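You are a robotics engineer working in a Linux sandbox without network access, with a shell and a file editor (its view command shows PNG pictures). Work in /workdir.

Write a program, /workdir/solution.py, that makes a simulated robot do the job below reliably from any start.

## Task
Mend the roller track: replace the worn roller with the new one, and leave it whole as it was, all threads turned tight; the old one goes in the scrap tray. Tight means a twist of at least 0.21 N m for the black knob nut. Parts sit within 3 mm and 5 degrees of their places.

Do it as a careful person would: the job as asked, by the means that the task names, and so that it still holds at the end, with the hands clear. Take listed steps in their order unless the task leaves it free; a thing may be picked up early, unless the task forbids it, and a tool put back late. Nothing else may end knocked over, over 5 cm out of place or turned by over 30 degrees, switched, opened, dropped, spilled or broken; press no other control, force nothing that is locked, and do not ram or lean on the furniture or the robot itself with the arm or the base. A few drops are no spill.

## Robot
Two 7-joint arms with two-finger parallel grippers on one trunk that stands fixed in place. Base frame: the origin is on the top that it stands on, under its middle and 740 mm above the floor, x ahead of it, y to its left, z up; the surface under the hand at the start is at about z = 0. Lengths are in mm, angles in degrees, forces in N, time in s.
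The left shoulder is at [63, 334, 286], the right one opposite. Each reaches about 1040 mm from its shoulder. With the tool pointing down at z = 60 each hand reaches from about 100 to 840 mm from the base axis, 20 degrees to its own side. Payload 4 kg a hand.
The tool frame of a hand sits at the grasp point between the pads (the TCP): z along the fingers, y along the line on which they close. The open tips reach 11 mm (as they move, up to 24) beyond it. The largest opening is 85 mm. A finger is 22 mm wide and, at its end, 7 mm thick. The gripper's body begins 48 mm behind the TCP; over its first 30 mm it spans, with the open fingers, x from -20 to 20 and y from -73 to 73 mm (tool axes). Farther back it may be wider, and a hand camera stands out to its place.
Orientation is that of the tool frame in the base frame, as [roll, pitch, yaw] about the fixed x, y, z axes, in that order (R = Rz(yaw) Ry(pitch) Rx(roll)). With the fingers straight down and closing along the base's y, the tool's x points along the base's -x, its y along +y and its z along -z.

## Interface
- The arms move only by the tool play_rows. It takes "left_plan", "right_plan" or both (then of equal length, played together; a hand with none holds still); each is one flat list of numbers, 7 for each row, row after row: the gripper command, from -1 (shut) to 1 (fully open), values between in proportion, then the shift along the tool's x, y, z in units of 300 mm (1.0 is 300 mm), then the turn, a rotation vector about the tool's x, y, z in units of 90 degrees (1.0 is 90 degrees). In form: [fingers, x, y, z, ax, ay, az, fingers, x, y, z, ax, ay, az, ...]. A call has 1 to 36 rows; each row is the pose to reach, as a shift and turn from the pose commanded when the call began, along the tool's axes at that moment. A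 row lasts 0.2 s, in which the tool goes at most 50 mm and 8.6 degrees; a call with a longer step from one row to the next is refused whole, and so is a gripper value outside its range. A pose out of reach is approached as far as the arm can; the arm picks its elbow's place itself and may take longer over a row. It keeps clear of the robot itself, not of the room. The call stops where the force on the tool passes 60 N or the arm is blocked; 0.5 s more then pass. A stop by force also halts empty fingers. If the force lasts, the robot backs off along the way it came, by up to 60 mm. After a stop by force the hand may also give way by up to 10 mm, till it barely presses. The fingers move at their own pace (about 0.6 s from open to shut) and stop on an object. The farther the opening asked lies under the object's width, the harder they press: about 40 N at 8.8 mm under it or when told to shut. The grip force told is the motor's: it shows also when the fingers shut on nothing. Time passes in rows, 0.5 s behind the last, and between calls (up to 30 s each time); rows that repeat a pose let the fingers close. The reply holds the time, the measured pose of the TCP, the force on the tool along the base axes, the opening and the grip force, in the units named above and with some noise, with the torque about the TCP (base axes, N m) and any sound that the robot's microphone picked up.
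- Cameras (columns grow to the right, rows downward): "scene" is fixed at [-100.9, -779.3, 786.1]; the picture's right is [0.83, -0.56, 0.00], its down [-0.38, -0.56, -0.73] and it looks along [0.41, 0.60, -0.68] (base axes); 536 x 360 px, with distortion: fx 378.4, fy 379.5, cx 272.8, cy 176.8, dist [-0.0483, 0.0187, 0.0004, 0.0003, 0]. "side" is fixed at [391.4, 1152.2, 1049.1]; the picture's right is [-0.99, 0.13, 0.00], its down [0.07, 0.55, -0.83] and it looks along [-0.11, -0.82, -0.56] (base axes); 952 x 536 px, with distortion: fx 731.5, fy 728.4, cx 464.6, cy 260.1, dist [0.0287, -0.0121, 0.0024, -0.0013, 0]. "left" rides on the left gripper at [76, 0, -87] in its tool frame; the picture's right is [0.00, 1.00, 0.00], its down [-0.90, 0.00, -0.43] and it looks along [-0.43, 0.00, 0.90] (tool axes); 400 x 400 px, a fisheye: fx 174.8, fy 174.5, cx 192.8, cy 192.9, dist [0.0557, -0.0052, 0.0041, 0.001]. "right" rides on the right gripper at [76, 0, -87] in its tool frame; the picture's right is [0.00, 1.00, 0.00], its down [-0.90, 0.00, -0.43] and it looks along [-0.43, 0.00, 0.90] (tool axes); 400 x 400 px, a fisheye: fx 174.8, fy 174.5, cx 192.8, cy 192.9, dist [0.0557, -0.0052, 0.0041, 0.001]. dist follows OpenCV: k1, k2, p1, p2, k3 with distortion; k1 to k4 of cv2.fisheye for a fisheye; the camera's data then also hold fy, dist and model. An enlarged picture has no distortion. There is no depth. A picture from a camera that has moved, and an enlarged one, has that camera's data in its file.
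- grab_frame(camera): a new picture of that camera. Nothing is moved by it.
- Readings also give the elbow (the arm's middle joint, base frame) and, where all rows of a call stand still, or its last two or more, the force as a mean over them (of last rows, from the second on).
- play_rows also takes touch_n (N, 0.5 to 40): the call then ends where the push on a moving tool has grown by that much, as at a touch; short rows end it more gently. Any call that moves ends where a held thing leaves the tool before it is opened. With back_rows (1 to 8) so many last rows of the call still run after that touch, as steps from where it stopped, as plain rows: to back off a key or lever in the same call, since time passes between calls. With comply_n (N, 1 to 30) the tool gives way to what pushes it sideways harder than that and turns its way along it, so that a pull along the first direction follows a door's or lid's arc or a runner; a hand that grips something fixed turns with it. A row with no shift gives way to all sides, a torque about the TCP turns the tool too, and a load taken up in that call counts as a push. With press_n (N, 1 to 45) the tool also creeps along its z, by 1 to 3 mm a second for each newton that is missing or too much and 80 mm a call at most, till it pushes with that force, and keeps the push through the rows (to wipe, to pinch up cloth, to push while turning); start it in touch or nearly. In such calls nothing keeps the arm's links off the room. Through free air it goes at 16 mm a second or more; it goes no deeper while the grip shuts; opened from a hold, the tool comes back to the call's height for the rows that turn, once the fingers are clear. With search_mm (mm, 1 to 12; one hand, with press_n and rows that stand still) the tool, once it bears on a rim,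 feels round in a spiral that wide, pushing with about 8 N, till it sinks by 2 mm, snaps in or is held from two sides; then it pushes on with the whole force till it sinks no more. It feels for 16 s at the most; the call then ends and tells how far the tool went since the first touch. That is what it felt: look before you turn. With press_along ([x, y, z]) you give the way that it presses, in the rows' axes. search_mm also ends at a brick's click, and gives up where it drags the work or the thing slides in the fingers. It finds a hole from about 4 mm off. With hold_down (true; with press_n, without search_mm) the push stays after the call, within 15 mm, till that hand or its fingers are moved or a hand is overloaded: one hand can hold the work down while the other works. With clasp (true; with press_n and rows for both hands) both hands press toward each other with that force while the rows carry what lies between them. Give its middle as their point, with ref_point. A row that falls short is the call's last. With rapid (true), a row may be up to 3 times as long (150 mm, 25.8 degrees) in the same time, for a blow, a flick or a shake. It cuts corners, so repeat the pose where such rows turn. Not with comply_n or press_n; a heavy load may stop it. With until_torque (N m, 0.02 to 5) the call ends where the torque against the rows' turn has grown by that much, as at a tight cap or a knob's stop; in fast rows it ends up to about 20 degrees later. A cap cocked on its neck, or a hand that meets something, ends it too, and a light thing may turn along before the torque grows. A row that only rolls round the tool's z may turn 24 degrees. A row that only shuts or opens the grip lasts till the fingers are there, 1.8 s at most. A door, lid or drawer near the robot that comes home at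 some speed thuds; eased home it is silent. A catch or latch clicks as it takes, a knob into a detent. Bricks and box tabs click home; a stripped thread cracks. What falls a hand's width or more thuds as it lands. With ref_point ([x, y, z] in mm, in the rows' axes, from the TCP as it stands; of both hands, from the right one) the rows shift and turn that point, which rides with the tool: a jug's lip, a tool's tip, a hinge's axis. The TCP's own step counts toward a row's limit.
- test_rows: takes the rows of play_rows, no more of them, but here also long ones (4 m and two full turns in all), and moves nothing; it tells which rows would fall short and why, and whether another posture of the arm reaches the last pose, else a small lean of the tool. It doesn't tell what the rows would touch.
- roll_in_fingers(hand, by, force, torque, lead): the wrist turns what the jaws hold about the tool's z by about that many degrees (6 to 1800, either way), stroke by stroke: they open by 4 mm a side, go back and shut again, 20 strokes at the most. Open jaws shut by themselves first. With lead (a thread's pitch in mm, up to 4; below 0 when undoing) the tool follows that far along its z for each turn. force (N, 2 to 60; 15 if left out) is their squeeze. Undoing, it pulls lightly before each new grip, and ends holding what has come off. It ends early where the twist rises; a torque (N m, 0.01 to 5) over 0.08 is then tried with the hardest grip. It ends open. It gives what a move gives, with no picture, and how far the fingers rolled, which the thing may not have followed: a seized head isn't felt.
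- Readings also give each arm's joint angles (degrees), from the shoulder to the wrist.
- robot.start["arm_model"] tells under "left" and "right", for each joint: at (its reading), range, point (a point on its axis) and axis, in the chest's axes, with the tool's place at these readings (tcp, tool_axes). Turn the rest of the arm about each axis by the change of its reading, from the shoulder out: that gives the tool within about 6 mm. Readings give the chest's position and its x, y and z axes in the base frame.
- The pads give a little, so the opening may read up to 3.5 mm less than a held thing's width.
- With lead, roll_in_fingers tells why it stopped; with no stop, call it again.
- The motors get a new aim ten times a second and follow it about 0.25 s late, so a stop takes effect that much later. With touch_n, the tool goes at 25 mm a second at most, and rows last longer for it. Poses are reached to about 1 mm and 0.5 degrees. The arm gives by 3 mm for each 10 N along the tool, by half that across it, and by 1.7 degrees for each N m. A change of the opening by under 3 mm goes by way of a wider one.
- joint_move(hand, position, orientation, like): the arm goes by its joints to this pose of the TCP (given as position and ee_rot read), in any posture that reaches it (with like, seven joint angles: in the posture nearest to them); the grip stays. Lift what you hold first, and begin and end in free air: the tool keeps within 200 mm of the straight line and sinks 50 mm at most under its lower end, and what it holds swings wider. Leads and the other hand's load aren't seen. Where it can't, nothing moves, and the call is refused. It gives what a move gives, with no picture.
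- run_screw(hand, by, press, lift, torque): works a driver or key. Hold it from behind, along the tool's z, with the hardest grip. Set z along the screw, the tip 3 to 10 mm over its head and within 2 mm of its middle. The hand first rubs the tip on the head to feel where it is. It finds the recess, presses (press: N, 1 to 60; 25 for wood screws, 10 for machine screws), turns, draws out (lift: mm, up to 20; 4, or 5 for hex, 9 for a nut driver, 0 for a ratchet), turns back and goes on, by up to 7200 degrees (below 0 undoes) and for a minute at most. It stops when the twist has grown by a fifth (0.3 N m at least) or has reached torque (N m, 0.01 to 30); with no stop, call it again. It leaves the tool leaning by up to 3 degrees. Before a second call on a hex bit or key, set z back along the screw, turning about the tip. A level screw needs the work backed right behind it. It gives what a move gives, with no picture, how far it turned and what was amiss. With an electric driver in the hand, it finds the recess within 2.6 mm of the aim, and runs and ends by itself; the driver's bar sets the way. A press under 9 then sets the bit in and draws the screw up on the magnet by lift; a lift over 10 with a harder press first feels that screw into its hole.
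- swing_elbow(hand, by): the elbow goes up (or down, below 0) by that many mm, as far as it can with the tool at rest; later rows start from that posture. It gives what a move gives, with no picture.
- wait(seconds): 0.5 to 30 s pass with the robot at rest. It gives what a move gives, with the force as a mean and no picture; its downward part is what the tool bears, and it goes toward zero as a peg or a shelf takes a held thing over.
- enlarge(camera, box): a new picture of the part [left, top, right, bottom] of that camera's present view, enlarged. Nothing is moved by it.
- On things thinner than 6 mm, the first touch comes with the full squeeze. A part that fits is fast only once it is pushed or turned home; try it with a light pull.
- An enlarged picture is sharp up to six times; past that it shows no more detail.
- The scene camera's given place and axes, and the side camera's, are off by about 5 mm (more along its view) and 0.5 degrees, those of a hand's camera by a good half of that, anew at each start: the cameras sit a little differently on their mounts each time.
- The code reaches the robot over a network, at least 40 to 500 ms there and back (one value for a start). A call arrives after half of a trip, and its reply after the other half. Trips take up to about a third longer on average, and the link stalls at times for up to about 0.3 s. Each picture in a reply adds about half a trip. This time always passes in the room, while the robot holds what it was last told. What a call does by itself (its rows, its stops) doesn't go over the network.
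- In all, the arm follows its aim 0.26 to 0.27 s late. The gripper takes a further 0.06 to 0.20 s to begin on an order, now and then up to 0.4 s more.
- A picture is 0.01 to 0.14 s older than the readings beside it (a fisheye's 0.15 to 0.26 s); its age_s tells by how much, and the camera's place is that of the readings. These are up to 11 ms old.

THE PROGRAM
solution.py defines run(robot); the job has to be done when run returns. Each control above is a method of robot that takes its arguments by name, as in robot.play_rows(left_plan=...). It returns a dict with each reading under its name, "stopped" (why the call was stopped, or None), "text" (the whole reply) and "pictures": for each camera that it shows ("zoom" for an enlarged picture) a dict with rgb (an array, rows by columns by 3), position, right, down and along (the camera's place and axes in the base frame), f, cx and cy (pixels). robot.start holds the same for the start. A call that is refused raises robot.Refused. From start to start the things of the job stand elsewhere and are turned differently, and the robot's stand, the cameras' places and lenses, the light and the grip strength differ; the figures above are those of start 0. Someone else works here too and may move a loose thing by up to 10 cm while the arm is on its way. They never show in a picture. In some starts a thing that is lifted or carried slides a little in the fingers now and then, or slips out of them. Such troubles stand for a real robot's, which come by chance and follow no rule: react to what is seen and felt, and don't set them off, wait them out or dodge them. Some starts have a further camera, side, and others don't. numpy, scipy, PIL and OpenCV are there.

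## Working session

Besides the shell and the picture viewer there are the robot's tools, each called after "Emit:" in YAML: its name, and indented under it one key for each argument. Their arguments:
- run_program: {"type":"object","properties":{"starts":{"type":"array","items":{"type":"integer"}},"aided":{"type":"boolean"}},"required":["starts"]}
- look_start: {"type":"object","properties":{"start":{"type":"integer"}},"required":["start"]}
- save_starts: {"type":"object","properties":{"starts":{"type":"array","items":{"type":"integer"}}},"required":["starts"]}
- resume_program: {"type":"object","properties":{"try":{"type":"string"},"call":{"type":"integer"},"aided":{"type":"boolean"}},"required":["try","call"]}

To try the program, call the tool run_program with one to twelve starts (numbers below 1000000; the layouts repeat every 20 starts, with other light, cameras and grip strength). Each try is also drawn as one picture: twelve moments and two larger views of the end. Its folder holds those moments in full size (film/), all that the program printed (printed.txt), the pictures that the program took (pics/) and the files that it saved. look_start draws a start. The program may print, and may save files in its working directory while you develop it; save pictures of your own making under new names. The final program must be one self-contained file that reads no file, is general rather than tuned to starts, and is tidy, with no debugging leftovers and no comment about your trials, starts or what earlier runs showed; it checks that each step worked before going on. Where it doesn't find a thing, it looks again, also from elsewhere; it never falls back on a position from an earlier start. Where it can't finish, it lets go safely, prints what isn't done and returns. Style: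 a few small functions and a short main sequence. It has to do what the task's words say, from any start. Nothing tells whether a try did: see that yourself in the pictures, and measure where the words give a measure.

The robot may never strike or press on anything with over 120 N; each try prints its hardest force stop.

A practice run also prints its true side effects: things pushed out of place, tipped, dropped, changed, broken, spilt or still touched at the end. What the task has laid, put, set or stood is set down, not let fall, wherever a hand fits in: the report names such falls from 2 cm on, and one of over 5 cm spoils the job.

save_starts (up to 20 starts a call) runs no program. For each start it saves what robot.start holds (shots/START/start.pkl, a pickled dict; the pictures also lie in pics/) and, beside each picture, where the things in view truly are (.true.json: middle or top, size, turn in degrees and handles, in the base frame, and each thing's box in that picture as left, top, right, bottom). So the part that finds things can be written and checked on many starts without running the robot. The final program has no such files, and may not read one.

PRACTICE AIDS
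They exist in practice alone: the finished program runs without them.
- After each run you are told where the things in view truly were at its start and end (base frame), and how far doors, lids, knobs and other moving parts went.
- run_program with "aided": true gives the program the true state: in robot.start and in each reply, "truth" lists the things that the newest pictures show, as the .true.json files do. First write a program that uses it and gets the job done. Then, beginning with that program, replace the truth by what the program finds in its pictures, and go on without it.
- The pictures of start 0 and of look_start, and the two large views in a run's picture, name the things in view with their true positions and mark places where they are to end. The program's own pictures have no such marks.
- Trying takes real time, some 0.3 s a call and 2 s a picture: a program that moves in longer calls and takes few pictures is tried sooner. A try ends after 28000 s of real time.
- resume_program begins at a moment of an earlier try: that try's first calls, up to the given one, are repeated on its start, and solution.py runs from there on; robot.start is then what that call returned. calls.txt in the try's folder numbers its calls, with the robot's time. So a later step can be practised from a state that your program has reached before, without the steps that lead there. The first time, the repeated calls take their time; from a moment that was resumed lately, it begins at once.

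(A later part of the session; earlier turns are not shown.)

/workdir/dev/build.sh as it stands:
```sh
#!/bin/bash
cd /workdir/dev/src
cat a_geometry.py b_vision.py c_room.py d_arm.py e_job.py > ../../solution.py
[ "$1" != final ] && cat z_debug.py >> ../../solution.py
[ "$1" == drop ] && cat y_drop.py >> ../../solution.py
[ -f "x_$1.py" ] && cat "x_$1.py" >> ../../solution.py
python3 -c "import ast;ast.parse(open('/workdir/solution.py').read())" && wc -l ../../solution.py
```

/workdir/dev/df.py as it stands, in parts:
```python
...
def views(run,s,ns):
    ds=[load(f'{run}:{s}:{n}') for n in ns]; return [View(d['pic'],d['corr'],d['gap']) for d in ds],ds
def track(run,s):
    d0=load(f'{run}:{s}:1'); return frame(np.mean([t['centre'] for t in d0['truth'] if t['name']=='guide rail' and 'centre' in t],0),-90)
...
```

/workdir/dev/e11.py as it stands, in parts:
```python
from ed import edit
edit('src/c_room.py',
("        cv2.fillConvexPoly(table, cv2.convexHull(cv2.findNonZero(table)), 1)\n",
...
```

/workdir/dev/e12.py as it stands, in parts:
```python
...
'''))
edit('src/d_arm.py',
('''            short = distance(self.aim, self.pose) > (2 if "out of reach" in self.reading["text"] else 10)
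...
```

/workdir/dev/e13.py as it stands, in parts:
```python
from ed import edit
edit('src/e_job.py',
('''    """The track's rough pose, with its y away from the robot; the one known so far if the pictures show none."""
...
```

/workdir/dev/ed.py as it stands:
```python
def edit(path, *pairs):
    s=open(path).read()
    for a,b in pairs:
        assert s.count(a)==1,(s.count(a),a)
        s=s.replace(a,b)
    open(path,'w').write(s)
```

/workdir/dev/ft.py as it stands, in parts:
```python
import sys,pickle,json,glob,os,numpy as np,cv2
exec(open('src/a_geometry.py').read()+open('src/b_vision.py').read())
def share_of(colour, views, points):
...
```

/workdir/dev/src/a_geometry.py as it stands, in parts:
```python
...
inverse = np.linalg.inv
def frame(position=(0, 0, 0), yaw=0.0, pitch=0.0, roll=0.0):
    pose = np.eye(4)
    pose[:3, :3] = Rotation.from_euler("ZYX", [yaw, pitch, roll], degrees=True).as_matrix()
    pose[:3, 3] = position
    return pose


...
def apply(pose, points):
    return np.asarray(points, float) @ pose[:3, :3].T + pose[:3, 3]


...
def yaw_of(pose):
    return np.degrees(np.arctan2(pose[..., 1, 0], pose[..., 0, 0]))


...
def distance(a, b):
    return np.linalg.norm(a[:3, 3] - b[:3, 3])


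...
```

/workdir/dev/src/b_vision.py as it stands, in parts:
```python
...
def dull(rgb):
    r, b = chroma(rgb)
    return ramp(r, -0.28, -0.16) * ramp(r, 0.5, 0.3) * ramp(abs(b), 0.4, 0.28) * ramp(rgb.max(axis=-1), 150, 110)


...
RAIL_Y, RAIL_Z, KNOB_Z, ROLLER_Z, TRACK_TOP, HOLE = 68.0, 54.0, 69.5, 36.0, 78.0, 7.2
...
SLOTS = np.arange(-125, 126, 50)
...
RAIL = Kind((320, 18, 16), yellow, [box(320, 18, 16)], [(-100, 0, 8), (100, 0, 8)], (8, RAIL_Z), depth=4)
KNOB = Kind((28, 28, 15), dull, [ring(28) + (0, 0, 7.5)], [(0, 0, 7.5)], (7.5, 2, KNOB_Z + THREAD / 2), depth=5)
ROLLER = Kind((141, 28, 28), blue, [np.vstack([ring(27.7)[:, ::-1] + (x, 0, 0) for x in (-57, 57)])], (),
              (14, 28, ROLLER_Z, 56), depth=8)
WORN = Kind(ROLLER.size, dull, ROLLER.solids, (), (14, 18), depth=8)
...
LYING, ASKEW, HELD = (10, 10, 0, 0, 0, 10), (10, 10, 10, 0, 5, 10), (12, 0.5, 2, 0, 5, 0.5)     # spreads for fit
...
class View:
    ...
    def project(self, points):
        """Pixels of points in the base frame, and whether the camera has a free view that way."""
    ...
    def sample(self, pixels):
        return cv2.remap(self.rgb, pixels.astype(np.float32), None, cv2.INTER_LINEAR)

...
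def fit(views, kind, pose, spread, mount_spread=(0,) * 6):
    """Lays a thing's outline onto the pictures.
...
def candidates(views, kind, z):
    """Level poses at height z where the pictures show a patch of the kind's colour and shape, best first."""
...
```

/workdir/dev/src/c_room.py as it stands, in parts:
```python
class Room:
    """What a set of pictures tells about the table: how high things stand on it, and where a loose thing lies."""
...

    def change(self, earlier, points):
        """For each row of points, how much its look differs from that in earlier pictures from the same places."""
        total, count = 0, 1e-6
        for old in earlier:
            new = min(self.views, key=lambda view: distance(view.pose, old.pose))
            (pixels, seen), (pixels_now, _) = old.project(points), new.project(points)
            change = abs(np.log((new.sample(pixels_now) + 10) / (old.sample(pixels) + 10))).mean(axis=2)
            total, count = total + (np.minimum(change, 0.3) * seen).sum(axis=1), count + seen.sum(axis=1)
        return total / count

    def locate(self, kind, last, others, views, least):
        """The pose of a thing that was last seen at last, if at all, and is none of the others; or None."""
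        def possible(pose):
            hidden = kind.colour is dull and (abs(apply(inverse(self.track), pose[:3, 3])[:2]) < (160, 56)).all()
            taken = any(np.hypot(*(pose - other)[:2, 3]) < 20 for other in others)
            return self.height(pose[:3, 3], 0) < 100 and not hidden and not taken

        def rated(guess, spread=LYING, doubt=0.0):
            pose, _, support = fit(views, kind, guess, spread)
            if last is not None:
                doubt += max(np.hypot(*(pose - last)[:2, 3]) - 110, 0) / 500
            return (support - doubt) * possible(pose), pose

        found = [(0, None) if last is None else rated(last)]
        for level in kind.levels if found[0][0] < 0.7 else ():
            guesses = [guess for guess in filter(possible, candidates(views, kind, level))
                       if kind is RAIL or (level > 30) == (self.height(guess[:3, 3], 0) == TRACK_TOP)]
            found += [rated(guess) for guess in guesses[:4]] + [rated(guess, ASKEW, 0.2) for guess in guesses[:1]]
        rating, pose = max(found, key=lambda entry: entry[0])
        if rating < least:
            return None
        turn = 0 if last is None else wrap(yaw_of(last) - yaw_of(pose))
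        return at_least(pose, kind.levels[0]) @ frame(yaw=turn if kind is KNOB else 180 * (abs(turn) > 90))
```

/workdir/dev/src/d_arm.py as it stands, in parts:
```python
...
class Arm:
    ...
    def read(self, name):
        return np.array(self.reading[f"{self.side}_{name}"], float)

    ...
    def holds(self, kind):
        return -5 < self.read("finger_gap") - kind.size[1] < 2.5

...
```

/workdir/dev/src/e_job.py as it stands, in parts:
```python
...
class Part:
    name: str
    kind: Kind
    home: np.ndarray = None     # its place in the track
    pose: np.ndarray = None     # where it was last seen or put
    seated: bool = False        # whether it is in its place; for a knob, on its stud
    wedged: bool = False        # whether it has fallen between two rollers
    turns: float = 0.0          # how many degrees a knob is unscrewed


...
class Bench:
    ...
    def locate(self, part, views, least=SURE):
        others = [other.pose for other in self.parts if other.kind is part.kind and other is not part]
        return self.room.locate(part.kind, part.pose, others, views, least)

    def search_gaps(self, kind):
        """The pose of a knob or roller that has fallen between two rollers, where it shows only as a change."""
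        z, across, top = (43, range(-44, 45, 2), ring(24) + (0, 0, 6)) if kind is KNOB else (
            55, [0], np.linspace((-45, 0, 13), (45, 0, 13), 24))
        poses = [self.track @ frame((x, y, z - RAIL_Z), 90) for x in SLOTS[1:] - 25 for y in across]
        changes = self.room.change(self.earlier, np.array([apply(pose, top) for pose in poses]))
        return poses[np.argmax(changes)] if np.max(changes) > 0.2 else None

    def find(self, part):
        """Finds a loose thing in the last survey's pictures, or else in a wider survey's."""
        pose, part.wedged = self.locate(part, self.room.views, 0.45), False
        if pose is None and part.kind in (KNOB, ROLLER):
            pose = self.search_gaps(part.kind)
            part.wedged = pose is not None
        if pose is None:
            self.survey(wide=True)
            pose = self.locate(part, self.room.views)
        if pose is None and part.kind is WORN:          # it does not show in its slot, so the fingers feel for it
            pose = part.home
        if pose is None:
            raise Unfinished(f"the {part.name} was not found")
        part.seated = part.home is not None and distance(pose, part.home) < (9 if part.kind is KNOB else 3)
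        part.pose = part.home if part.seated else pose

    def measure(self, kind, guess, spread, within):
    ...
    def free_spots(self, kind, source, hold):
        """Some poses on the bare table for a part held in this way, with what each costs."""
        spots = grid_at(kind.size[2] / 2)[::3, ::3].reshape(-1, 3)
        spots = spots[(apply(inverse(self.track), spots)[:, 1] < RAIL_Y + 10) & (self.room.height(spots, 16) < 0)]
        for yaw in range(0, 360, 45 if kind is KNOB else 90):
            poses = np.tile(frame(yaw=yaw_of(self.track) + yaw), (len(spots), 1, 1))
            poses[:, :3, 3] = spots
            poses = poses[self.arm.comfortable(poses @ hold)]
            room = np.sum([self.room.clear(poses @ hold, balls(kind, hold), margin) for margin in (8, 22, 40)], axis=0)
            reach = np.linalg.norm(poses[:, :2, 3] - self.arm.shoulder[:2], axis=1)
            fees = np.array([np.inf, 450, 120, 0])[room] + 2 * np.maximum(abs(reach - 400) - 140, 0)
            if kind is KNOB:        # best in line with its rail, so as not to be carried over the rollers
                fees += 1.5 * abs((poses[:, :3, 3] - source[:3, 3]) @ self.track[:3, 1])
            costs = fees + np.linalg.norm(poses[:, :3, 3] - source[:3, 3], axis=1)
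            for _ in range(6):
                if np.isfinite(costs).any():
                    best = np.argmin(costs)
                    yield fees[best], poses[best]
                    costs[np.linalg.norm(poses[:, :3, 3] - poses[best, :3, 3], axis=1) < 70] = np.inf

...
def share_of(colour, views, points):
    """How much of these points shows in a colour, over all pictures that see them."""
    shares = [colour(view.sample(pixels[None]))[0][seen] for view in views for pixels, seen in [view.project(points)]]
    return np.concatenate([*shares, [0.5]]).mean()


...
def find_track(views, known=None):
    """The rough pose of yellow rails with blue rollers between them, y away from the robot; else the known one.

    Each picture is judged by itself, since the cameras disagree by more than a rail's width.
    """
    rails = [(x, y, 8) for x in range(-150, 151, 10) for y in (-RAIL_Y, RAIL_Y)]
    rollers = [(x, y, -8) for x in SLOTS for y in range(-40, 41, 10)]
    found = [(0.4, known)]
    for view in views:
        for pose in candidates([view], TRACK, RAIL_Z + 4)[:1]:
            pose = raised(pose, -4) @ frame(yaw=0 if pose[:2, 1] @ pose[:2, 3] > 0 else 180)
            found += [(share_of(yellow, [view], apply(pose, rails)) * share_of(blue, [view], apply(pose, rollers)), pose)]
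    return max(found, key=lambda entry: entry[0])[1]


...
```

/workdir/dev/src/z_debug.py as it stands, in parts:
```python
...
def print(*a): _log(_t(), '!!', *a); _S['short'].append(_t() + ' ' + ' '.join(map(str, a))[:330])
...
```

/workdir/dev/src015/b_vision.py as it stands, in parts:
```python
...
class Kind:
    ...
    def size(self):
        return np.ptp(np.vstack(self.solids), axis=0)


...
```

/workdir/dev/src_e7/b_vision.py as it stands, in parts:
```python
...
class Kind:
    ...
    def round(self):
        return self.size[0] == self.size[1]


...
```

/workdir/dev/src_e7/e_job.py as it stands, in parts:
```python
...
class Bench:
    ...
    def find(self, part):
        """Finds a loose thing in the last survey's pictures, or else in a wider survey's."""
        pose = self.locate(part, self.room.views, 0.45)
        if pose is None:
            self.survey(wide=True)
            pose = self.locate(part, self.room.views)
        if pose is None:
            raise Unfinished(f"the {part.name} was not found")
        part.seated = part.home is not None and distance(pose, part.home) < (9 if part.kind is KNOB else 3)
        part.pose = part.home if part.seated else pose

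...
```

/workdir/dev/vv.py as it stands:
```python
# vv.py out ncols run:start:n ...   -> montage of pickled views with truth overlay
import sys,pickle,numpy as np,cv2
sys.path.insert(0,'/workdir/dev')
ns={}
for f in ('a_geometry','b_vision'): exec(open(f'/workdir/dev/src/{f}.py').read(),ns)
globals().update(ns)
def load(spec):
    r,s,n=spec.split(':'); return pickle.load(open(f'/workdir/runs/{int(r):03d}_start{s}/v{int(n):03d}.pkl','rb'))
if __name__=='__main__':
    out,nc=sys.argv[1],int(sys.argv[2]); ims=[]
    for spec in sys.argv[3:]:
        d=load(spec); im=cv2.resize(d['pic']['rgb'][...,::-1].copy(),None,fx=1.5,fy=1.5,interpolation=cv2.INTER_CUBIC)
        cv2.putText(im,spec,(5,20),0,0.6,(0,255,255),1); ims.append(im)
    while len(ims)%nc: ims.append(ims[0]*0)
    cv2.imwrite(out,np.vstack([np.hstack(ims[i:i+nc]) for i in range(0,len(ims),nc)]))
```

```bash
cd /workdir/dev; L=../runs/034_start603/log.txt; grep -v ' twist \|take_posture.*True\|until_torque' $L | awk '$1>600 && $1<900' | cut -c1-230 | head -50;  L=../runs/034_start614/log.txt; grep -v ' twist \|take_posture.*True\|until_torque' $L | awk '$1>658 && $1<870' | cut -c1-230 | head -50
```

```text
 604.1   fit v051 guide rail guess [171.5 -61.6  98.  -89.9   0.    0.2] -> [171.6 -60.7  98.1 -89.7  -0.2   0.2] sup 1.00 ('TRUE', [171.0, -61.0, 97.0], -90.0, 0) 
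 607.9    f 17 ['touch_n'] [171.6 -58.6 104.6  90.1   0.   -0.2] lag [  0.7  -0.7 -36.1] F [0.4, -0.8, 0.5] Tz 0.01 gap 18.1 42.6 J [ 43  22 -31 130  21  33   0] stopped in row 7 (right hand): the force on the tool changed by as m
 612.8    f 3 ['press_n', 'press_along', 'search_mm'] [172.3 -59.4  90.5  90.1   0.5  -0. ] lag [-0.7  0.8 14.1] F [-0.2, -0.8, 0.5] Tz -0.02 gap 18.1 43.0 J [ 45  24 -29 131  23  30  -2] stopped in row 3 (right hand): it sank and
 619.1    f 3 ['press_n', 'press_along', 'search_mm'] [171.2 -61.1  74.5  90.    0.   -0.1] lag [ 1.1  1.7 16. ] F [-0.2, 0.3, 0.8] Tz 0.06 gap 18.1 43.4 J [ 47  26 -26 133  26  26  -5] stopped in row 3 (right hand): it sank and b
 619.1   lower  True
 622.1   deliver  sunk -1.0
 622.1   fit v052 guide rail guess [172.3 -59.3  54.  -89.9   0.    0. ] -> [171.3 -60.2  54.  -89.8   0.    0. ] sup 1.00 ('TRUE', [171.0, -61.0, 54.0], -90.0, 0) 
 622.1 > survey  {'wide': False}
 634.4   fit v055 black knob nut guess [ 366.7   49.3    7.5 -174.9    0.     0. ] -> [ 365.3   48.5    7.5 -174.9    0.     0. ] sup 0.44 ('TRUE', [366.0, 48.0, 8.0], -53.0, 180) 
 634.4   locate black knob nut 13 fits -> [ 366.4   49.     7.5 -174.9    0.     0. ] ('TRUE', [366.0, 48.0, 8.0], -53.0, 180)
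 634.4 > screw_on far knob 
 642.6   choose far knob pick [366.4  49.   26.   65.1   0.   -0. ] place [308.3 -59.   94.   60.1   0.   -0. ] target [308.3 -59.   75.5  60.1   0.    0. ]
 645.6   fit v056 black knob nut guess [ 366.4   49.     7.5 -174.9    0.     0. ] -> [ 366.8   51.1    7.5 -174.9    0.     0. ] sup 0.44 ('TRUE', [366.0, 48.0, 8.0], -53.0, 180) 
 645.6   locate black knob nut 11 fits -> [ 365.5   48.4    7.5 -174.9    0.     0. ] ('TRUE', [366.0, 48.0, 8.0], -53.0, 180)
 653.6    f 19 ['touch_n'] [366.   48.4  41.5  64.9   0.   -0.1] lag [ -0.5  -0.  -15.5] F [-0.9, -0.4, -0.4] Tz 0.0 gap 38.0 0.0 J [ 61  43  16  98 -16  41  28] stopped in row 18 (right hand): the force on the tool changed by as 
 653.6 !! Trouble: the far knob is not in the fingers.
 653.6 > recover  
 656.3 > survey  {'wide': False}
 667.6   fit v059 black knob nut guess [ 365.5   48.4    7.5 -174.9    0.     0. ] -> [ 365.5   48.6    7.5 -174.9    0.     0. ] sup 0.52 ('TRUE', [366.0, 48.0, 8.0], -53.0, 180) 
 667.6   locate black knob nut 13 fits -> [ 366.4   49.5    7.5 -174.9    0.     0. ] ('TRUE', [366.0, 48.0, 8.0], -53.0, 180)
 667.6 > screw_on far knob 
 678.3   choose far knob pick [366.4  49.5  26.  125.1   0.   -0. ] place [308.3 -59.   94.  120.1   0.   -0. ] target [308.3 -59.   75.5 120.1   0.    0. ]
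 681.4   fit v060 black knob nut guess [ 366.4   49.5    7.5 -174.9    0.     0. ] -> [ 364.3   50.7    7.5 -174.9    0.     0. ] sup 0.56 ('TRUE', [366.0, 48.0, 8.0], -53.0, 180) 
 681.4   locate black knob nut 15 fits -> [ 364.4   50.8    7.5 -174.9    0.     0. ] ('TRUE', [366.0, 48.0, 8.0], -53.0, 180)
 690.7    f 19 ['touch_n'] [364.4  51.6  34.1 125.2  -0.1   0.1] lag [ 0.  -0.8 -8.1] F [-1.4, -0.6, 0.7] Tz 0.03 gap 38.0 0.0 J [ 59  44  13  98 -14  40  86] stopped in row 19 (right hand): the force on the tool changed by as muc
 690.7 !! Trouble: the far knob is not in the fingers.
 690.7 > recover  
 693.4 > survey  {'wide': True}
 730.9   take_posture  ('right', False, array([110.4, 257.8, 320. , 155.1,   0. ,  -0. ]), array([ 62.,  19.,   3.,  81.,  -1.,  80., -79.]))
 736.5    f 22 [] [127.5 244.5 318.7 142.3   0.2   0.1] lag [-17.1  13.3   1.3] F [0.1, 0.0, -0.3] Tz 0.0 gap 38.1 0.1 J [ 72  42 -30  47  20  95  49]  ['right hand out of reach, approached as far as the arm can: row 21 (row 21: t
 736.5   take_posture  ('right', False, array([110.4, 257.8, 320. , 155.1,   0. ,  -0. ]), array([ 72.,  42., -30.,  47.,  20.,  95.,  49.]))
 736.5   fit v067 black knob nut guess [ 364.4   50.8    7.5 -174.9    0.     0. ] -> [ 365.5   48.6    7.5 -174.9    0.     0. ] sup 0.62 ('TRUE', [366.0, 48.0, 8.0], -53.0, 180) 
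 736.5   locate black knob nut 11 fits -> [ 366.2   49.1    7.5 -174.9    0.     0. ] ('TRUE', [366.0, 48.0, 8.0], -53.0, 180)
 736.5 > screw_on far knob 
 750.5   choose far knob pick [366.2  49.1  26.    5.1   0.   -0. ] place [308.3 -59.   94.    0.1   0.   -0. ] target [308.3 -59.   75.5   0.1   0.    0. ]
 753.5   fit v068 black knob nut guess [ 366.2   49.1    7.5 -174.9    0.     0. ] -> [ 366.3   49.     7.5 -174.9    0.     0. ] sup 0.61 ('TRUE', [366.0, 48.0, 8.0], -53.0, 180) 
 753.5   locate black knob nut 11 fits -> [ 363.3   48.8    7.5 -174.9    0.     0. ] ('TRUE', [366.0, 48.0, 8.0], -53.0, 180)
 761.3    f 19 ['touch_n'] [362.7  49.5  31.2   5.1  -0.6  -0.2] lag [ 0.6 -0.7 -5.2] F [-0.6, 0.0, 0.3] Tz 0.01 gap 38.1 0.1 J [ 60  44  12  99 -13  38 -35] stopped in row 19 (right hand): the force on the tool changed by as much
 761.3 !! Trouble: the far knob is not in the fingers.
 761.3 > recover  
 764.1 > survey  {'wide': True}
 800.2   take_posture  ('right', False, array([110.4, 257.8, 320. , 155.1,   0. ,  -0. ]), array([ 63.,  19.,   4.,  80.,  -2.,  80., -78.]))
 805.8    f 22 [] [127.8 244.  319.9 141.6   0.1   0.2] lag [-17.4  13.8   0.1] F [0.0, 0.5, 0.2] Tz 0.01 gap 38.1 0.0 J [ 72  42 -30  47  20  95  48]  ['right hand out of reach, approached as far as the arm can: row 21 (row 21: t
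 805.8   take_posture  ('right', False, array([110.4, 257.8, 320. , 155.1,   0. ,  -0. ]), array([ 72.,  42., -30.,  47.,  20.,  95.,  48.]))
 805.8   fit v075 black knob nut guess [ 363.3   48.8    7.5 -174.9    0.     0. ] -> [ 365.2   48.8    7.5 -174.9    0.     0. ] sup 0.55 ('TRUE', [366.0, 48.0, 8.0], -53.0, 180) 
 805.8   locate black knob nut 11 fits -> [ 365.8   49.2    7.5 -174.9    0.     0. ] ('TRUE', [366.0, 48.0, 8.0], -53.0, 180)
 805.8 > screw_on far knob 
 821.9   choose far knob pick [365.8  49.2  26.  -54.9   0.   -0. ] place [308.3 -59.   94.  -59.9   0.   -0. ] target [308.3 -59.   75.5 -59.9   0.    0. ]
 824.9   fit v076 black knob nut guess [ 365.8   49.2    7.5 -174.9    0.     0. ] -> [ 366.4   47.9    7.5 -174.9    0.     0. ] sup 0.78 ('TRUE', [366.0, 48.0, 8.0], -53.0, 180) 
 824.9   locate black knob nut 1 fits -> [ 366.4   47.9    7.5 -174.9    0.     0. ] ('TRUE', [366.0, 48.0, 8.0], -53.0, 180)
 658.7    f 15 ['touch_n'] [339.1 -44.9 116.1  -7.   11.8  -0. ] lag [1.5 1.1 1.2] F [-0.2, -0.6, -0.4] Tz 0.02 gap 27.6 34.5 J [ 37  32  -2 104  -9  53 -40]  
 658.7 ## DROP new roller row 5 at [ 297.2 -186.   100.    -3.9    0.    -0. ]
 663.0 ## LANDED [([289.0, -218.0, 62.0], 60.0, 88), ([240.0, -185.0, 36.0], -90.0, 90)]
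 663.0 !! Trouble: dropped.
 663.0 > recover  
 665.9 > survey  {'wide': False}
 678.8   fit v043 roller guess [ 296.7 -185.4   99.8   -3.9    0.     0. ] -> [ 269.5 -207.4   99.8   -0.6    0.     0. ] sup 0.31 ('TRUE', [289.0, -218.0, 62.0], 60.0, 88) 
 678.8   locate roller 10 fits -> [ 287.9 -217.1   56.   -31.3    0.     0. ] ('TRUE', [289.0, -218.0, 62.0], 60.0, 88)
 678.8 > put_in new roller 
 690.4   choose new roller pick [ 290.3 -218.6   73.3  -31.3   12.    -0. ] place [ 243.1 -385.6   53.3    0.2   12.    -0. ] target [ 240.3 -385.6   36.1    0.2    0.     0. ]
 693.5   fit v044 roller guess [ 287.9 -217.1   56.   -31.3    0.     0. ] -> [ 280.3 -212.3   56.   -30.3    0.     0. ] sup 0.47 ('TRUE', [289.0, -218.0, 62.0], 60.0, 88) 
 693.5   locate roller 9 fits -> [ 263.8 -415.3   56.     0.2    0.     0. ] ('TRUE', [240.0, -435.0, 36.0], -90.0, 90)
 693.5 !! Trouble: the new roller is no longer where it was.
 693.5 > recover  
 700.7 > survey  {'wide': True}
 748.0   fit v051 roller guess [ 287.9 -217.1   56.   -31.3    0.     0. ] -> [ 287.7 -216.6   56.   -31.1    0.     0. ] sup 0.46 ('TRUE', [289.0, -218.0, 62.0], 60.0, 88) 
 748.0   locate roller 11 fits -> [ 287.7 -216.6   56.   -31.1    0.     0. ] ('TRUE', [289.0, -218.0, 62.0], 60.0, 88)
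 748.0 > put_in new roller 
 767.4   choose new roller pick [ 287.7 -216.6   71.5  148.9    0.    -0. ] place [ 240.3 -390.9   50.6 -179.8    0.   -20. ] target [ 240.3 -385.6   36.1 -179.8    0.   -20. ]
 770.7   fit v052 roller guess [ 287.7 -216.6   56.   -31.1    0.     0. ] -> [ 292.9 -220.3   56.   -29.7    0.     0. ] sup 0.57 ('TRUE', [289.0, -218.0, 62.0], 60.0, 88) 
 770.7   locate roller 14 fits -> [ 293.  -220.4   56.   -29.7    0.     0. ] ('TRUE', [289.0, -218.0, 62.0], 60.0, 88)
 781.1    f 9 ['touch_n'] [ 294.2 -220.5   72.6  150.1   -0.1   -0. ] lag [-1.2  0.1 -1.1] F [-0.3, 0.8, 2.5] Tz 0.0 gap 38.0 0.4 J [ 23  21  -2 139   2  20 123]  
 786.9 !! Trouble: the new roller is not in the fingers.
 786.9 > recover  
 789.9 > survey  {'wide': True}
 839.9   fit v059 roller guess [ 293.  -220.4   56.   -29.7    0.     0. ] -> [ 289.7 -217.4   56.   -31.4    0.     0. ] sup 0.56 ('TRUE', [290.0, -218.0, 62.0], 60.0, 88) 
 839.9   locate roller 11 fits -> [ 289.7 -217.4   56.   -31.4    0.     0. ] ('TRUE', [290.0, -218.0, 62.0], 60.0, 88)
 839.9 > put_in new roller 
 859.5   choose new roller pick [ 292.4 -212.8   70.6  -31.4    0.   -20. ] place [ 240.3 -390.9   50.6    0.2    0.    20. ] target [ 240.3 -385.6   36.1    0.2    0.    20. ]
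 862.6   fit v060 roller guess [ 289.7 -217.4   56.   -31.4    0.     0. ] -> [ 289.7 -220.3   56.   -29.1    0.     0. ] sup 0.33 ('TRUE', [290.0, -218.0, 62.0], 60.0, 88) 
 862.6   locate roller 9 fits -> [ 278.3 -236.5   36.    -0.6    0.     0. ] ('TRUE', [290.0, -218.0, 62.0], 60.0, 88)
 862.6 !! Trouble: the new roller is no longer where it was.
 862.6 > recover  
 869.2 > survey  {'wide': True}
```

```bash
cd /workdir/dev; for s in 602 614 616; do L=../runs/034_start$s/log.txt; grep -v ' twist \|take_posture.*True\|until_torque' $L | awk '/> scrap/{f=1} f' | cut -c1-200 | head -12; grep -m1 'fit v004' $L | cut -c1-200; echo; done; cat df3.py | head -50
```

```text
 480.8 > scrap worn roller 
 480.8   fit v040 scrap tray guess [ 300.7 -311.8   17.5   -0.2    0.     0. ] -> [ 300.8 -311.9   17.5   -0.2    0.     0. ] sup 0.89 None 
 480.8   locate scrap tray 1 fits -> [ 300.8 -311.9   17.5   -0.2    0.     0. ] None
 484.8   choose worn roller pick [290.  -85.7  51.5  -0.4   0.   -0. ] place [ 300.8 -311.9   33.    -0.2    0.    -0. ] target [ 300.8 -311.9   17.5   -0.2    0.     0. ]
 490.7    f 13 ['touch_n'] [289.6 -85.9  51.3  -0.2   0.1   0.1] lag [0.4 0.2 0.2] F [-0.9, 0.7, 0.3] Tz 0.01 gap 38.0 0.0 J [ 44  30  -3 127   4  23 -51]  
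 495.1    f 13 ['touch_n'] [289.5 -85.2 115.6  -0.3   0.    0.1] lag [ 0.5 -0.5 -0.1] F [-0.5, -0.6, -0.7] Tz -0.02 gap 27.7 43.2 J [ 43  21  -4 123   3  36 -50]  
 495.1 ## DROP worn roller row 1 at [ 291.3 -114.   100.    -0.3    0.    -0. ]
 498.2 ## LANDED [([291.0, -117.0, 57.0], -90.0, 90)]
 498.2 !! Trouble: dropped.
 498.2 > recover  
 500.2 > survey  {'wide': False}
 511.2   fit v043 worn roller guess [ 291.5 -113.    99.8   -0.2    0.     0. ] -> [292.4 -93.7  99.8   0.1   0.    0. ] sup 0.28 ('TRUE', [291.0, -117.0, 57.0], -90.0, 90) 
  37.0   fit v004 track guess [288.  -8.  54. -92.   0.   0.] -> [290.4 -10.7  54.  -90.4   0.    0. ] sup 0.86 None [2.66, 0.92, -3.15, -0.23, 0.15, -0.02]

 531.6 > scrap worn roller 
 531.6   fit v029 scrap tray guess [ 252.1 -610.3   17.5    0.1    0.     0. ] -> [ 252.1 -610.6   17.5    0.2    0.     0. ] sup 0.68 None 
 531.6   locate scrap tray 3 fits -> [ 252.1 -610.5   17.5    0.2    0.     0. ] None
 539.0   choose worn roller pick [ 243.1 -385.6   53.3    0.2   12.    -0. ] place [ 254.9 -610.5   34.8    0.2   12.    -0. ] target [ 252.1 -610.5   17.5    0.2    0.     0. ]
 545.5    f 13 ['touch_n'] [ 243.  -385.7   53.4    0.3   12.    -0. ] lag [ 0.1  0.1 -0.1] F [0.0, -0.7, -0.7] Tz 0.01 gap 38.1 0.1 J [-16  26  -4 141  10  24   3]  
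 550.1    f 13 ['touch_n'] [ 243.8 -386.3  116.6    0.3   12.    -0. ] lag [-0.7  0.7  0.7] F [0.3, -0.7, -0.5] Tz 0.01 gap 28.0 34.8 J [-18  14  -7 137   6  41   7]  
 550.1 ## DROP worn roller row 4 at [ 246.2 -498.1  100.     0.2    0.    -0. ]
 554.3 ## LANDED [([243.0, -505.0, 14.0], -88.0, 90)]
 554.3 !! Trouble: dropped.
 554.3 > recover  
 557.1 > survey  {'wide': False}
 570.3   fit v032 worn roller guess [ 245.8 -495.9   98.3    0.3    0.     0. ] -> [ 239.9 -498.8   98.3    0.7    0.     0. ] sup 0.23 ('TRUE', [243.0, -505.0, 14.0], -88.0, 90) 
  38.6   fit v004 track guess [ 244. -308.   54.  -88.    0.    0.] -> [ 240.1 -310.6   54.1  -89.8    0.     0. ] sup 0.79 None [-0.08, 0.29, 10.49, 0.03, -0.08, -0.05]

 498.2 > scrap worn roller 
 498.2   fit v040 scrap tray guess [ 252.1 -361.5   17.5    0.3    0.     0. ] -> [ 251.6 -360.7   17.5    0.3    0.     0. ] sup 0.83 None 
 498.2   locate scrap tray 1 fits -> [ 251.6 -360.7   17.5    0.3    0.     0. ] None
 502.4   choose worn roller pick [ 242.7 -135.4   53.3   -0.5   12.    -0. ] place [ 254.4 -360.7   34.8    0.3   12.    -0. ] target [ 251.6 -360.7   17.5    0.3    0.     0. ]
 508.5    f 13 ['touch_n'] [ 243.1 -135.9   53.9   -0.3   11.8    0.1] lag [-0.4  0.5 -0.6] F [0.7, 0.4, -0.3] Tz 0.01 gap 38.1 0.1 J [ 32  30  -7 131  -8  29 -32]  
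 512.9    f 13 ['touch_n'] [ 243.1 -135.   116.6   -0.4   12.1   -0.2] lag [-0.4 -0.4  0.7] F [-0.3, 0.0, -1.2] Tz 0.03 gap 28.0 38.5 J [ 32  20  -7 127  -8  43 -34]  
 512.9 ## DROP worn roller row 4 at [ 245.8 -248.   100.    -0.1    0.    -0. ]
 517.0 ## LANDED [([243.0, -255.0, 14.0], -89.0, 90)]
 517.0 !! Trouble: dropped.
 517.0 > recover  
 519.5 > survey  {'wide': False}
 530.3   fit v043 worn roller guess [ 245.6 -247.1   98.6    0.1    0.     0. ] -> [ 267.9 -235.2   98.6   -1.8    0.     0. ] sup 0.47 ('TRUE', [243.0, -255.0, 14.0], -89.0, 90) 
  36.3   fit v004 track guess [240. -56.  54. -92.   0.   0.] -> [240.6 -60.4  54.  -90.5   0.    0. ] sup 0.88 None [1.01, -1.25, 4.21, -0.38, 0.36, 0.17]

from df import *
def change(new,earlier,points,mode):
    total=count=0
    for old in earlier:
        now=min(new,key=lambda v:distance(v.pose,old.pose))
        (a,seen),(b,_)=old.project(points),now.project(points)
        A,B=old.sample(a),now.sample(b)
        if mode=='chroma': d=np.linalg.norm(np.subtract(chroma(A),chroma(B)),axis=0)
        elif mode=='blue': d=abs(blue(A)-blue(B))
        elif mode=='rgb': d=np.linalg.norm(A-B,axis=-1)/100
        else: d=np.minimum(abs(np.log((A+10)/(B+10))).mean(-1),float(mode))
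        total=total+(d*seen).sum(1); count=count+seen.sum(1)
    return total/np.maximum(count,1)
import re,glob
for f in sorted(glob.glob('/workdir/runs/030_start*/log.txt')):
    s=int(f.split('start')[1][:3]); L=open(f).read().split('\n')
    for i,l in enumerate(L):
        if '## DROP' in l and 'rail' not in l:
            n=next(int(re.search(r'fit v(\d+)',x).group(1)) for x in L[i:] if ' fit v' in x)-2
            old=before(30,s,n)
            T=track(30,s); new,_=views(30,s,range(n,n+3)); old,_=views(30,s,old)
            knob='knob' in l
            poses=np.array([T@frame((x,y,(43 if knob else 55)-54),90) for x in SLOTS[1:]-25 for y in (range(-45,46,2) if knob else (0,))])
            out=[]
            for mode in ('chroma','blue','0.25'):
              for pts in ([np.vstack([ring(d) for d in (10,18,25)])+(0,0,6), ring(24)+(0,0,6)] if knob else [np.linspace((-45,0,13),(45,0,13),30)]):
                c=change(new,old,np.array([apply(p,pts) for p in poses]),mode); k=c.argmax(); out.append('%.2f %4d'%(c[k],poses[k][0,3].round()))
            print(s,l[15:26],out,next(x for x in L[i:] if 'LANDED' in x)[18:50])
```

```bash
cd /workdir/dev; cat df.py | head -30; cat > df4.py <<'E'
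from df import *
def change(new,earlier,points):
    total=count=0
    for old in earlier:
        now=min(new,key=lambda v:distance(v.pose,old.pose))
        (a,seen),(b,_)=old.project(points),now.project(points)
        A,B=old.sample(a),now.sample(b)
        d=np.minimum(abs(np.log((A+10)/(B+10))).mean(-1),0.3)
        total=total+(d*seen).sum(1); count=count+seen.sum(1)
    return total/np.maximum(count,1)
for s,o,n in ((602,38,41),(614,27,30),(616,38,41),(619,45,48)):
    T=track(34,s); new,_=views(34,s,range(n,n+3)); old,_=views(34,s,range(o,o+3))
    poses=np.array([T@frame((x,0,55-54),90) for x in SLOTS[1:]-25])
    pts=np.linspace((-45,0,13),(45,0,13),24)
    P=np.array([apply(p,pts) for p in poses])
    print(s,poses[:,1,3].round(),change(new,old,P).round(2), [round(float(np.mean([dull(v.sample(v.project(p[None])[0]))[0].mean() for v in new])),2) for p in P])
E
python3 df4.py
```

```text
import sys,re,numpy as np,cv2,glob
from vv import *
def surveys(run,s):
    """(time, label, first view number) of each survey, from the log"""
    L=open(f'/workdir/runs/{run:03d}_start{s}/log.txt').read().split('\n'); return L
def views(run,s,ns):
    ds=[load(f'{run}:{s}:{n}') for n in ns]; return [View(d['pic'],d['corr'],d['gap']) for d in ds],ds
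def track(run,s):
    d0=load(f'{run}:{s}:1'); return frame(np.mean([t['centre'] for t in d0['truth'] if t['name']=='guide rail' and 'centre' in t],0),-90)
def before(run,s,n):
    """for each of the views n..n+2, the last earlier view from the same place"""
    out=[]
    for k in range(n,n+3):
        p=np.array(load(f'{run}:{s}:{k}')['pic']['position'])
        out.append(next(j for j in range(n-1,0,-1) if np.linalg.norm(load(f'{run}:{s}:{j}')['pic']['position']-p)<5))
    return out
CASES=[(30,400,11,'knob'),(30,402,14,'knob'),(30,406,80,'knob'),(30,413,67,'knob')]
if __name__=='__main__':
    rows=[]
    for run,s,n,name in CASES:
        T=track(run,s); new,ds=views(run,s,range(n,n+3)); old,_=views(run,s,before(run,s,n))
        g=np.dstack(np.meshgrid(np.arange(-170.,171),np.arange(-90.,91))); P=apply(T,np.dstack([g,np.full(g.shape[:2],48-54.)]))
        ims=[];tot=0;cnt=0
        for a,b in zip(new,old):
            pa,sa=a.project(P); pb,sb=b.project(P); A,B=a.sample(pa),b.sample(pb)
            d=np.abs(np.log(A+10)-np.log(B+10)).mean(2)*(sa&sb); tot=tot+d; cnt=cnt+(sa&sb)
            ims.append(np.uint8(np.clip(np.dstack([d]*3)*400,0,255)))
        m=np.uint8(np.clip(np.dstack([tot/np.maximum(cnt,1)]*3)*400,0,255)).copy()
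        for t in ds[1]['truth']:
            if name in t['name'] and 'centre' in t:
602 [  90.   40.  -10.  -60. -110.] [0.02 0.02 0.03 0.18 0.3 ] [0.15, 0.19, 0.21, 0.33, 0.72]
614 [-210. -260. -310. -360. -410.] [0.03 0.01 0.03 0.3  0.21] [0.56, 0.58, 0.56, 0.75, 0.6]
616 [  40.  -10.  -60. -110. -160.] [0.03 0.04 0.04 0.18 0.17] [0.39, 0.47, 0.55, 0.43, 0.37]
619 [-310. -360. -410. -460. -510.] [0.06 0.05 0.08 0.24 0.19] [0.33, 0.49, 0.44, 0.69, 0.67]
```

```bash
cd /workdir/dev; cat > e14.py <<'E'
from ed import edit
edit('src/b_vision.py',("(14, 28, ROLLER_Z, 56), depth=8)","(14, 28, ROLLER_Z, 56, 63), depth=8)"))
edit('src/d_arm.py',("kind.size[1] < 2.5","kind.size[1] < 1.6"))
edit('src/c_room.py',("found = [(0, None) if last is None else rated(last)]","found = [(0, None) if last is None or last[2, 3] > TRACK_TOP else rated(last)]"))
edit('src/e_job.py',
("if pose is None and part.kind in (KNOB, ROLLER):","if pose is None and part.kind in (KNOB, ROLLER, WORN):"),
('''            if kind is KNOB:        # best in line with its rail, so as not to be carried over the rollers
                fees += 1.5 * abs((poses[:, :3, 3] - source[:3, 3]) @ self.track[:3, 1])
''','''            if kind is KNOB:        # best on its own side of the track, so as not to be carried over the rollers
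                outward = self.track[:3, 1] * np.sign((source - self.track)[:3, 3] @ self.track[:3, 1])
                fees += 1.5 * np.maximum((source - poses)[:, :3, 3] @ outward, 0)
'''),
('''            found += [(share_of(yellow, [view], apply(pose, rails)) * share_of(blue, [view], apply(pose, rollers)), pose)]
''','''            likeness = share_of(yellow, [view], apply(pose, rails)) * share_of(blue, [view], apply(pose, rollers))
            found.append((likeness, pose))
'''))
E
python3 e14.py; cat mockall.sh; cat > t2.py <<'E'
import sys,numpy as np
from vv import *
exec(open('src/c_room.py').read())
from df import views,track
T=track(34,614); vs,ds=views(34,614,range(41,44)); room=Room(vs,T)
others=[T@frame((x,0,-18),90) for x in SLOTS if x!=75]
p=room.locate(ROLLER,frame((296,-185,100)),others,vs,0.45); print(p[:3,3],yaw_of(p))
for n in (44,52,60):
    v,_=views(34,614,[n]); q=room.locate(ROLLER,p,others,v,0.33); print(q[:3,3],yaw_of(q))
E
python3 t2.py
```

```text
cd /workdir/dev
(OMP_NUM_THREADS=1 python3 mock.py 0 1 2 3 4 5 6 7 8 9 > /tmp/mA.txt 2>&1 &  OMP_NUM_THREADS=1 python3 mock.py 10 11 12 13 14 15 16 17 18 19 > /tmp/mB.txt 2>&1; wait); cat /tmp/mA.txt /tmp/mB.txt | grep -v '^END' | grep -v '^ *$' | cut -c1-160 | uniq -f1
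[ 287.91030924 -217.10652684   56.        ] -31.256483114760933
[ 263.80386783 -415.33758484   56.        ] 0.17458295557232106
[ 286.52188359 -216.38609509   63.        ] -30.229448167695885
[ 278.3082283  -236.46076063   36.        ] -0.5712513548115974
```

```bash
cd /workdir/dev; cat > e15.py <<'E'
from ed import edit
edit('src/b_vision.py',("(14, 28, ROLLER_Z, 56, 63), depth=8)","(14, 28, ROLLER_Z, 60), depth=8)"))
edit('src/c_room.py',
('''    def change(self, earlier, points):''','''    def among_rollers(self, pose):
        return (abs(apply(inverse(self.track), pose[:3, 3])[:2]) < (160, 56)).all()

    def change(self, earlier, points):'''),
("hidden = kind.colour is dull and (abs(apply(inverse(self.track), pose[:3, 3])[:2]) < (160, 56)).all()","hidden = kind.colour is dull and self.among_rollers(pose)"))
edit('src/e_job.py',
('''        pose, part.wedged = self.locate(part, self.room.views, 0.45), False
        if pose is None and part.kind in (KNOB, ROLLER, WORN):
            pose = self.search_gaps(part.kind)
            part.wedged = pose is not None
''','''        pose = self.locate(part, self.room.views, 0.45)
        if pose is None and part.kind in (KNOB, ROLLER, WORN):
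            pose = self.search_gaps(part.kind)
'''),
('''        part.pose = part.home if part.seated else pose
''','''        part.wedged = part.kind is not RAIL and self.room.among_rollers(pose) and pose[2, 3] > 40
        part.pose = part.home if part.seated else pose
'''),
("# whether it has fallen between two rollers","# whether it has fallen onto or between the rollers"))
E
python3 e15.py; python3 t2.py; ./build.sh debug; ./mockall.sh
```

```text
1151 ../../solution.pyTraceback (most recent call last):
  File "/workdir/dev/t2.py", line 7, in <module>
    p=room.locate(ROLLER,frame((296,-185,100)),others,vs,0.45); print(p[:3,3],yaw_of(p))
                                                                      ~^^^^^^
TypeError: 'NoneType' object is not subscriptable
bash: ./mockall.sh: Permission denied
```

```bash
cd /workdir/dev; cat > t2.py <<'E'
import sys,numpy as np
from vv import *
exec(open('src/c_room.py').read())
from df import views,track
T=track(34,614)
others=[T@frame((x,0,-18),90) for x in SLOTS if x!=75]
for ns in (range(41,44),range(45,52),range(53,60)):
    vs,ds=views(34,614,ns); room=Room(vs,T)
    for z in (56,58,60,62,64):
        g=candidates(vs,ROLLER,z); g=[x for x in g if np.hypot(x[0,3]-289,x[1,3]+218)<30][:1]
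        print(z,[(fit(vs,ROLLER,x,LYING)[0][:3,3].round(1),round(fit(vs,ROLLER,x,LYING)[2],2)) for x in g],end=' ')
    p=room.locate(ROLLER,frame((296,-185,100)),others,vs,0.33); print('\n',None if p is None else (p[:3,3],yaw_of(p)))
E
python3 t2.py; bash mockall.sh
```

```text
56 [(array([ 279. , -238.1,   56. ]), np.float64(0.33))] 58 [(array([ 285.3, -238.3,   58. ]), np.float64(0.46))] 60 [(array([ 276.8, -238.4,   60. ]), np.float64(0.29))] 62 [(array([ 277.2, -238.5,   62. ]), np.float64(0.25))] 64 [(array([ 282.4, -238.8,   64. ]), np.float64(0.41))] 
 (array([ 280.78587713, -210.0469211 ,   36.        ]), np.float64(-31.381461765711183))
56 [(array([ 287.7, -216.6,   56. ]), np.float64(0.44))] 58 [(array([ 289.2, -217.8,   58. ]), np.float64(0.63))] 60 [(array([ 288.7, -217.7,   60. ]), np.float64(0.65))] 62 [(array([ 288.8, -217.9,   62. ]), np.float64(0.65))] 64 [(array([ 289.3, -218.3,   64. ]), np.float64(0.65))] 
 (array([ 288.71293039, -217.74465752,   60.        ]), np.float64(-30.941484765431042))
56 [(array([ 289.3, -217.2,   56. ]), np.float64(0.54))] 58 [(array([ 289.7, -217.7,   58. ]), np.float64(0.62))] 60 [(array([ 289.5, -217.8,   60. ]), np.float64(0.64))] 62 [(array([ 289.4, -217.8,   62. ]), np.float64(0.65))] 64 [(array([ 289.9, -218.3,   64. ]), np.float64(0.64))] 
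 (array([ 289.4536193 , -217.77968942,   60.        ]), np.float64(-31.07149617729976))
===== 0
time 1166 calls 272 real 41
===== 1
time 1185 calls 284 real 37
===== 2
time 1019 calls 241 real 39
===== 3
time 1022 calls 240 real 40
===== 4
time 1186 calls 284 real 43
===== 5
time 1176 calls 278 real 49
===== 6
time 1016 calls 240 real 43
===== 7
time 1178 calls 278 real 45
===== 8
time 1182 calls 278 real 38
===== 9
time 1184 calls 283 real 41
===== 10
time 1164 calls 272 real 39
===== 11
time 1189 calls 284 real 38
===== 12
time 1185 calls 284 real 42
===== 13
time 1185 calls 284 real 49
===== 14
time 1183 calls 282 real 47
===== 15
time 1019 calls 241 real 47
===== 16
time 1021 calls 240 real 43
===== 17
time 1186 calls 284 real 43
===== 18
time 1012 calls 239 real 37
===== 19
time 1172 calls 277 real 45
```

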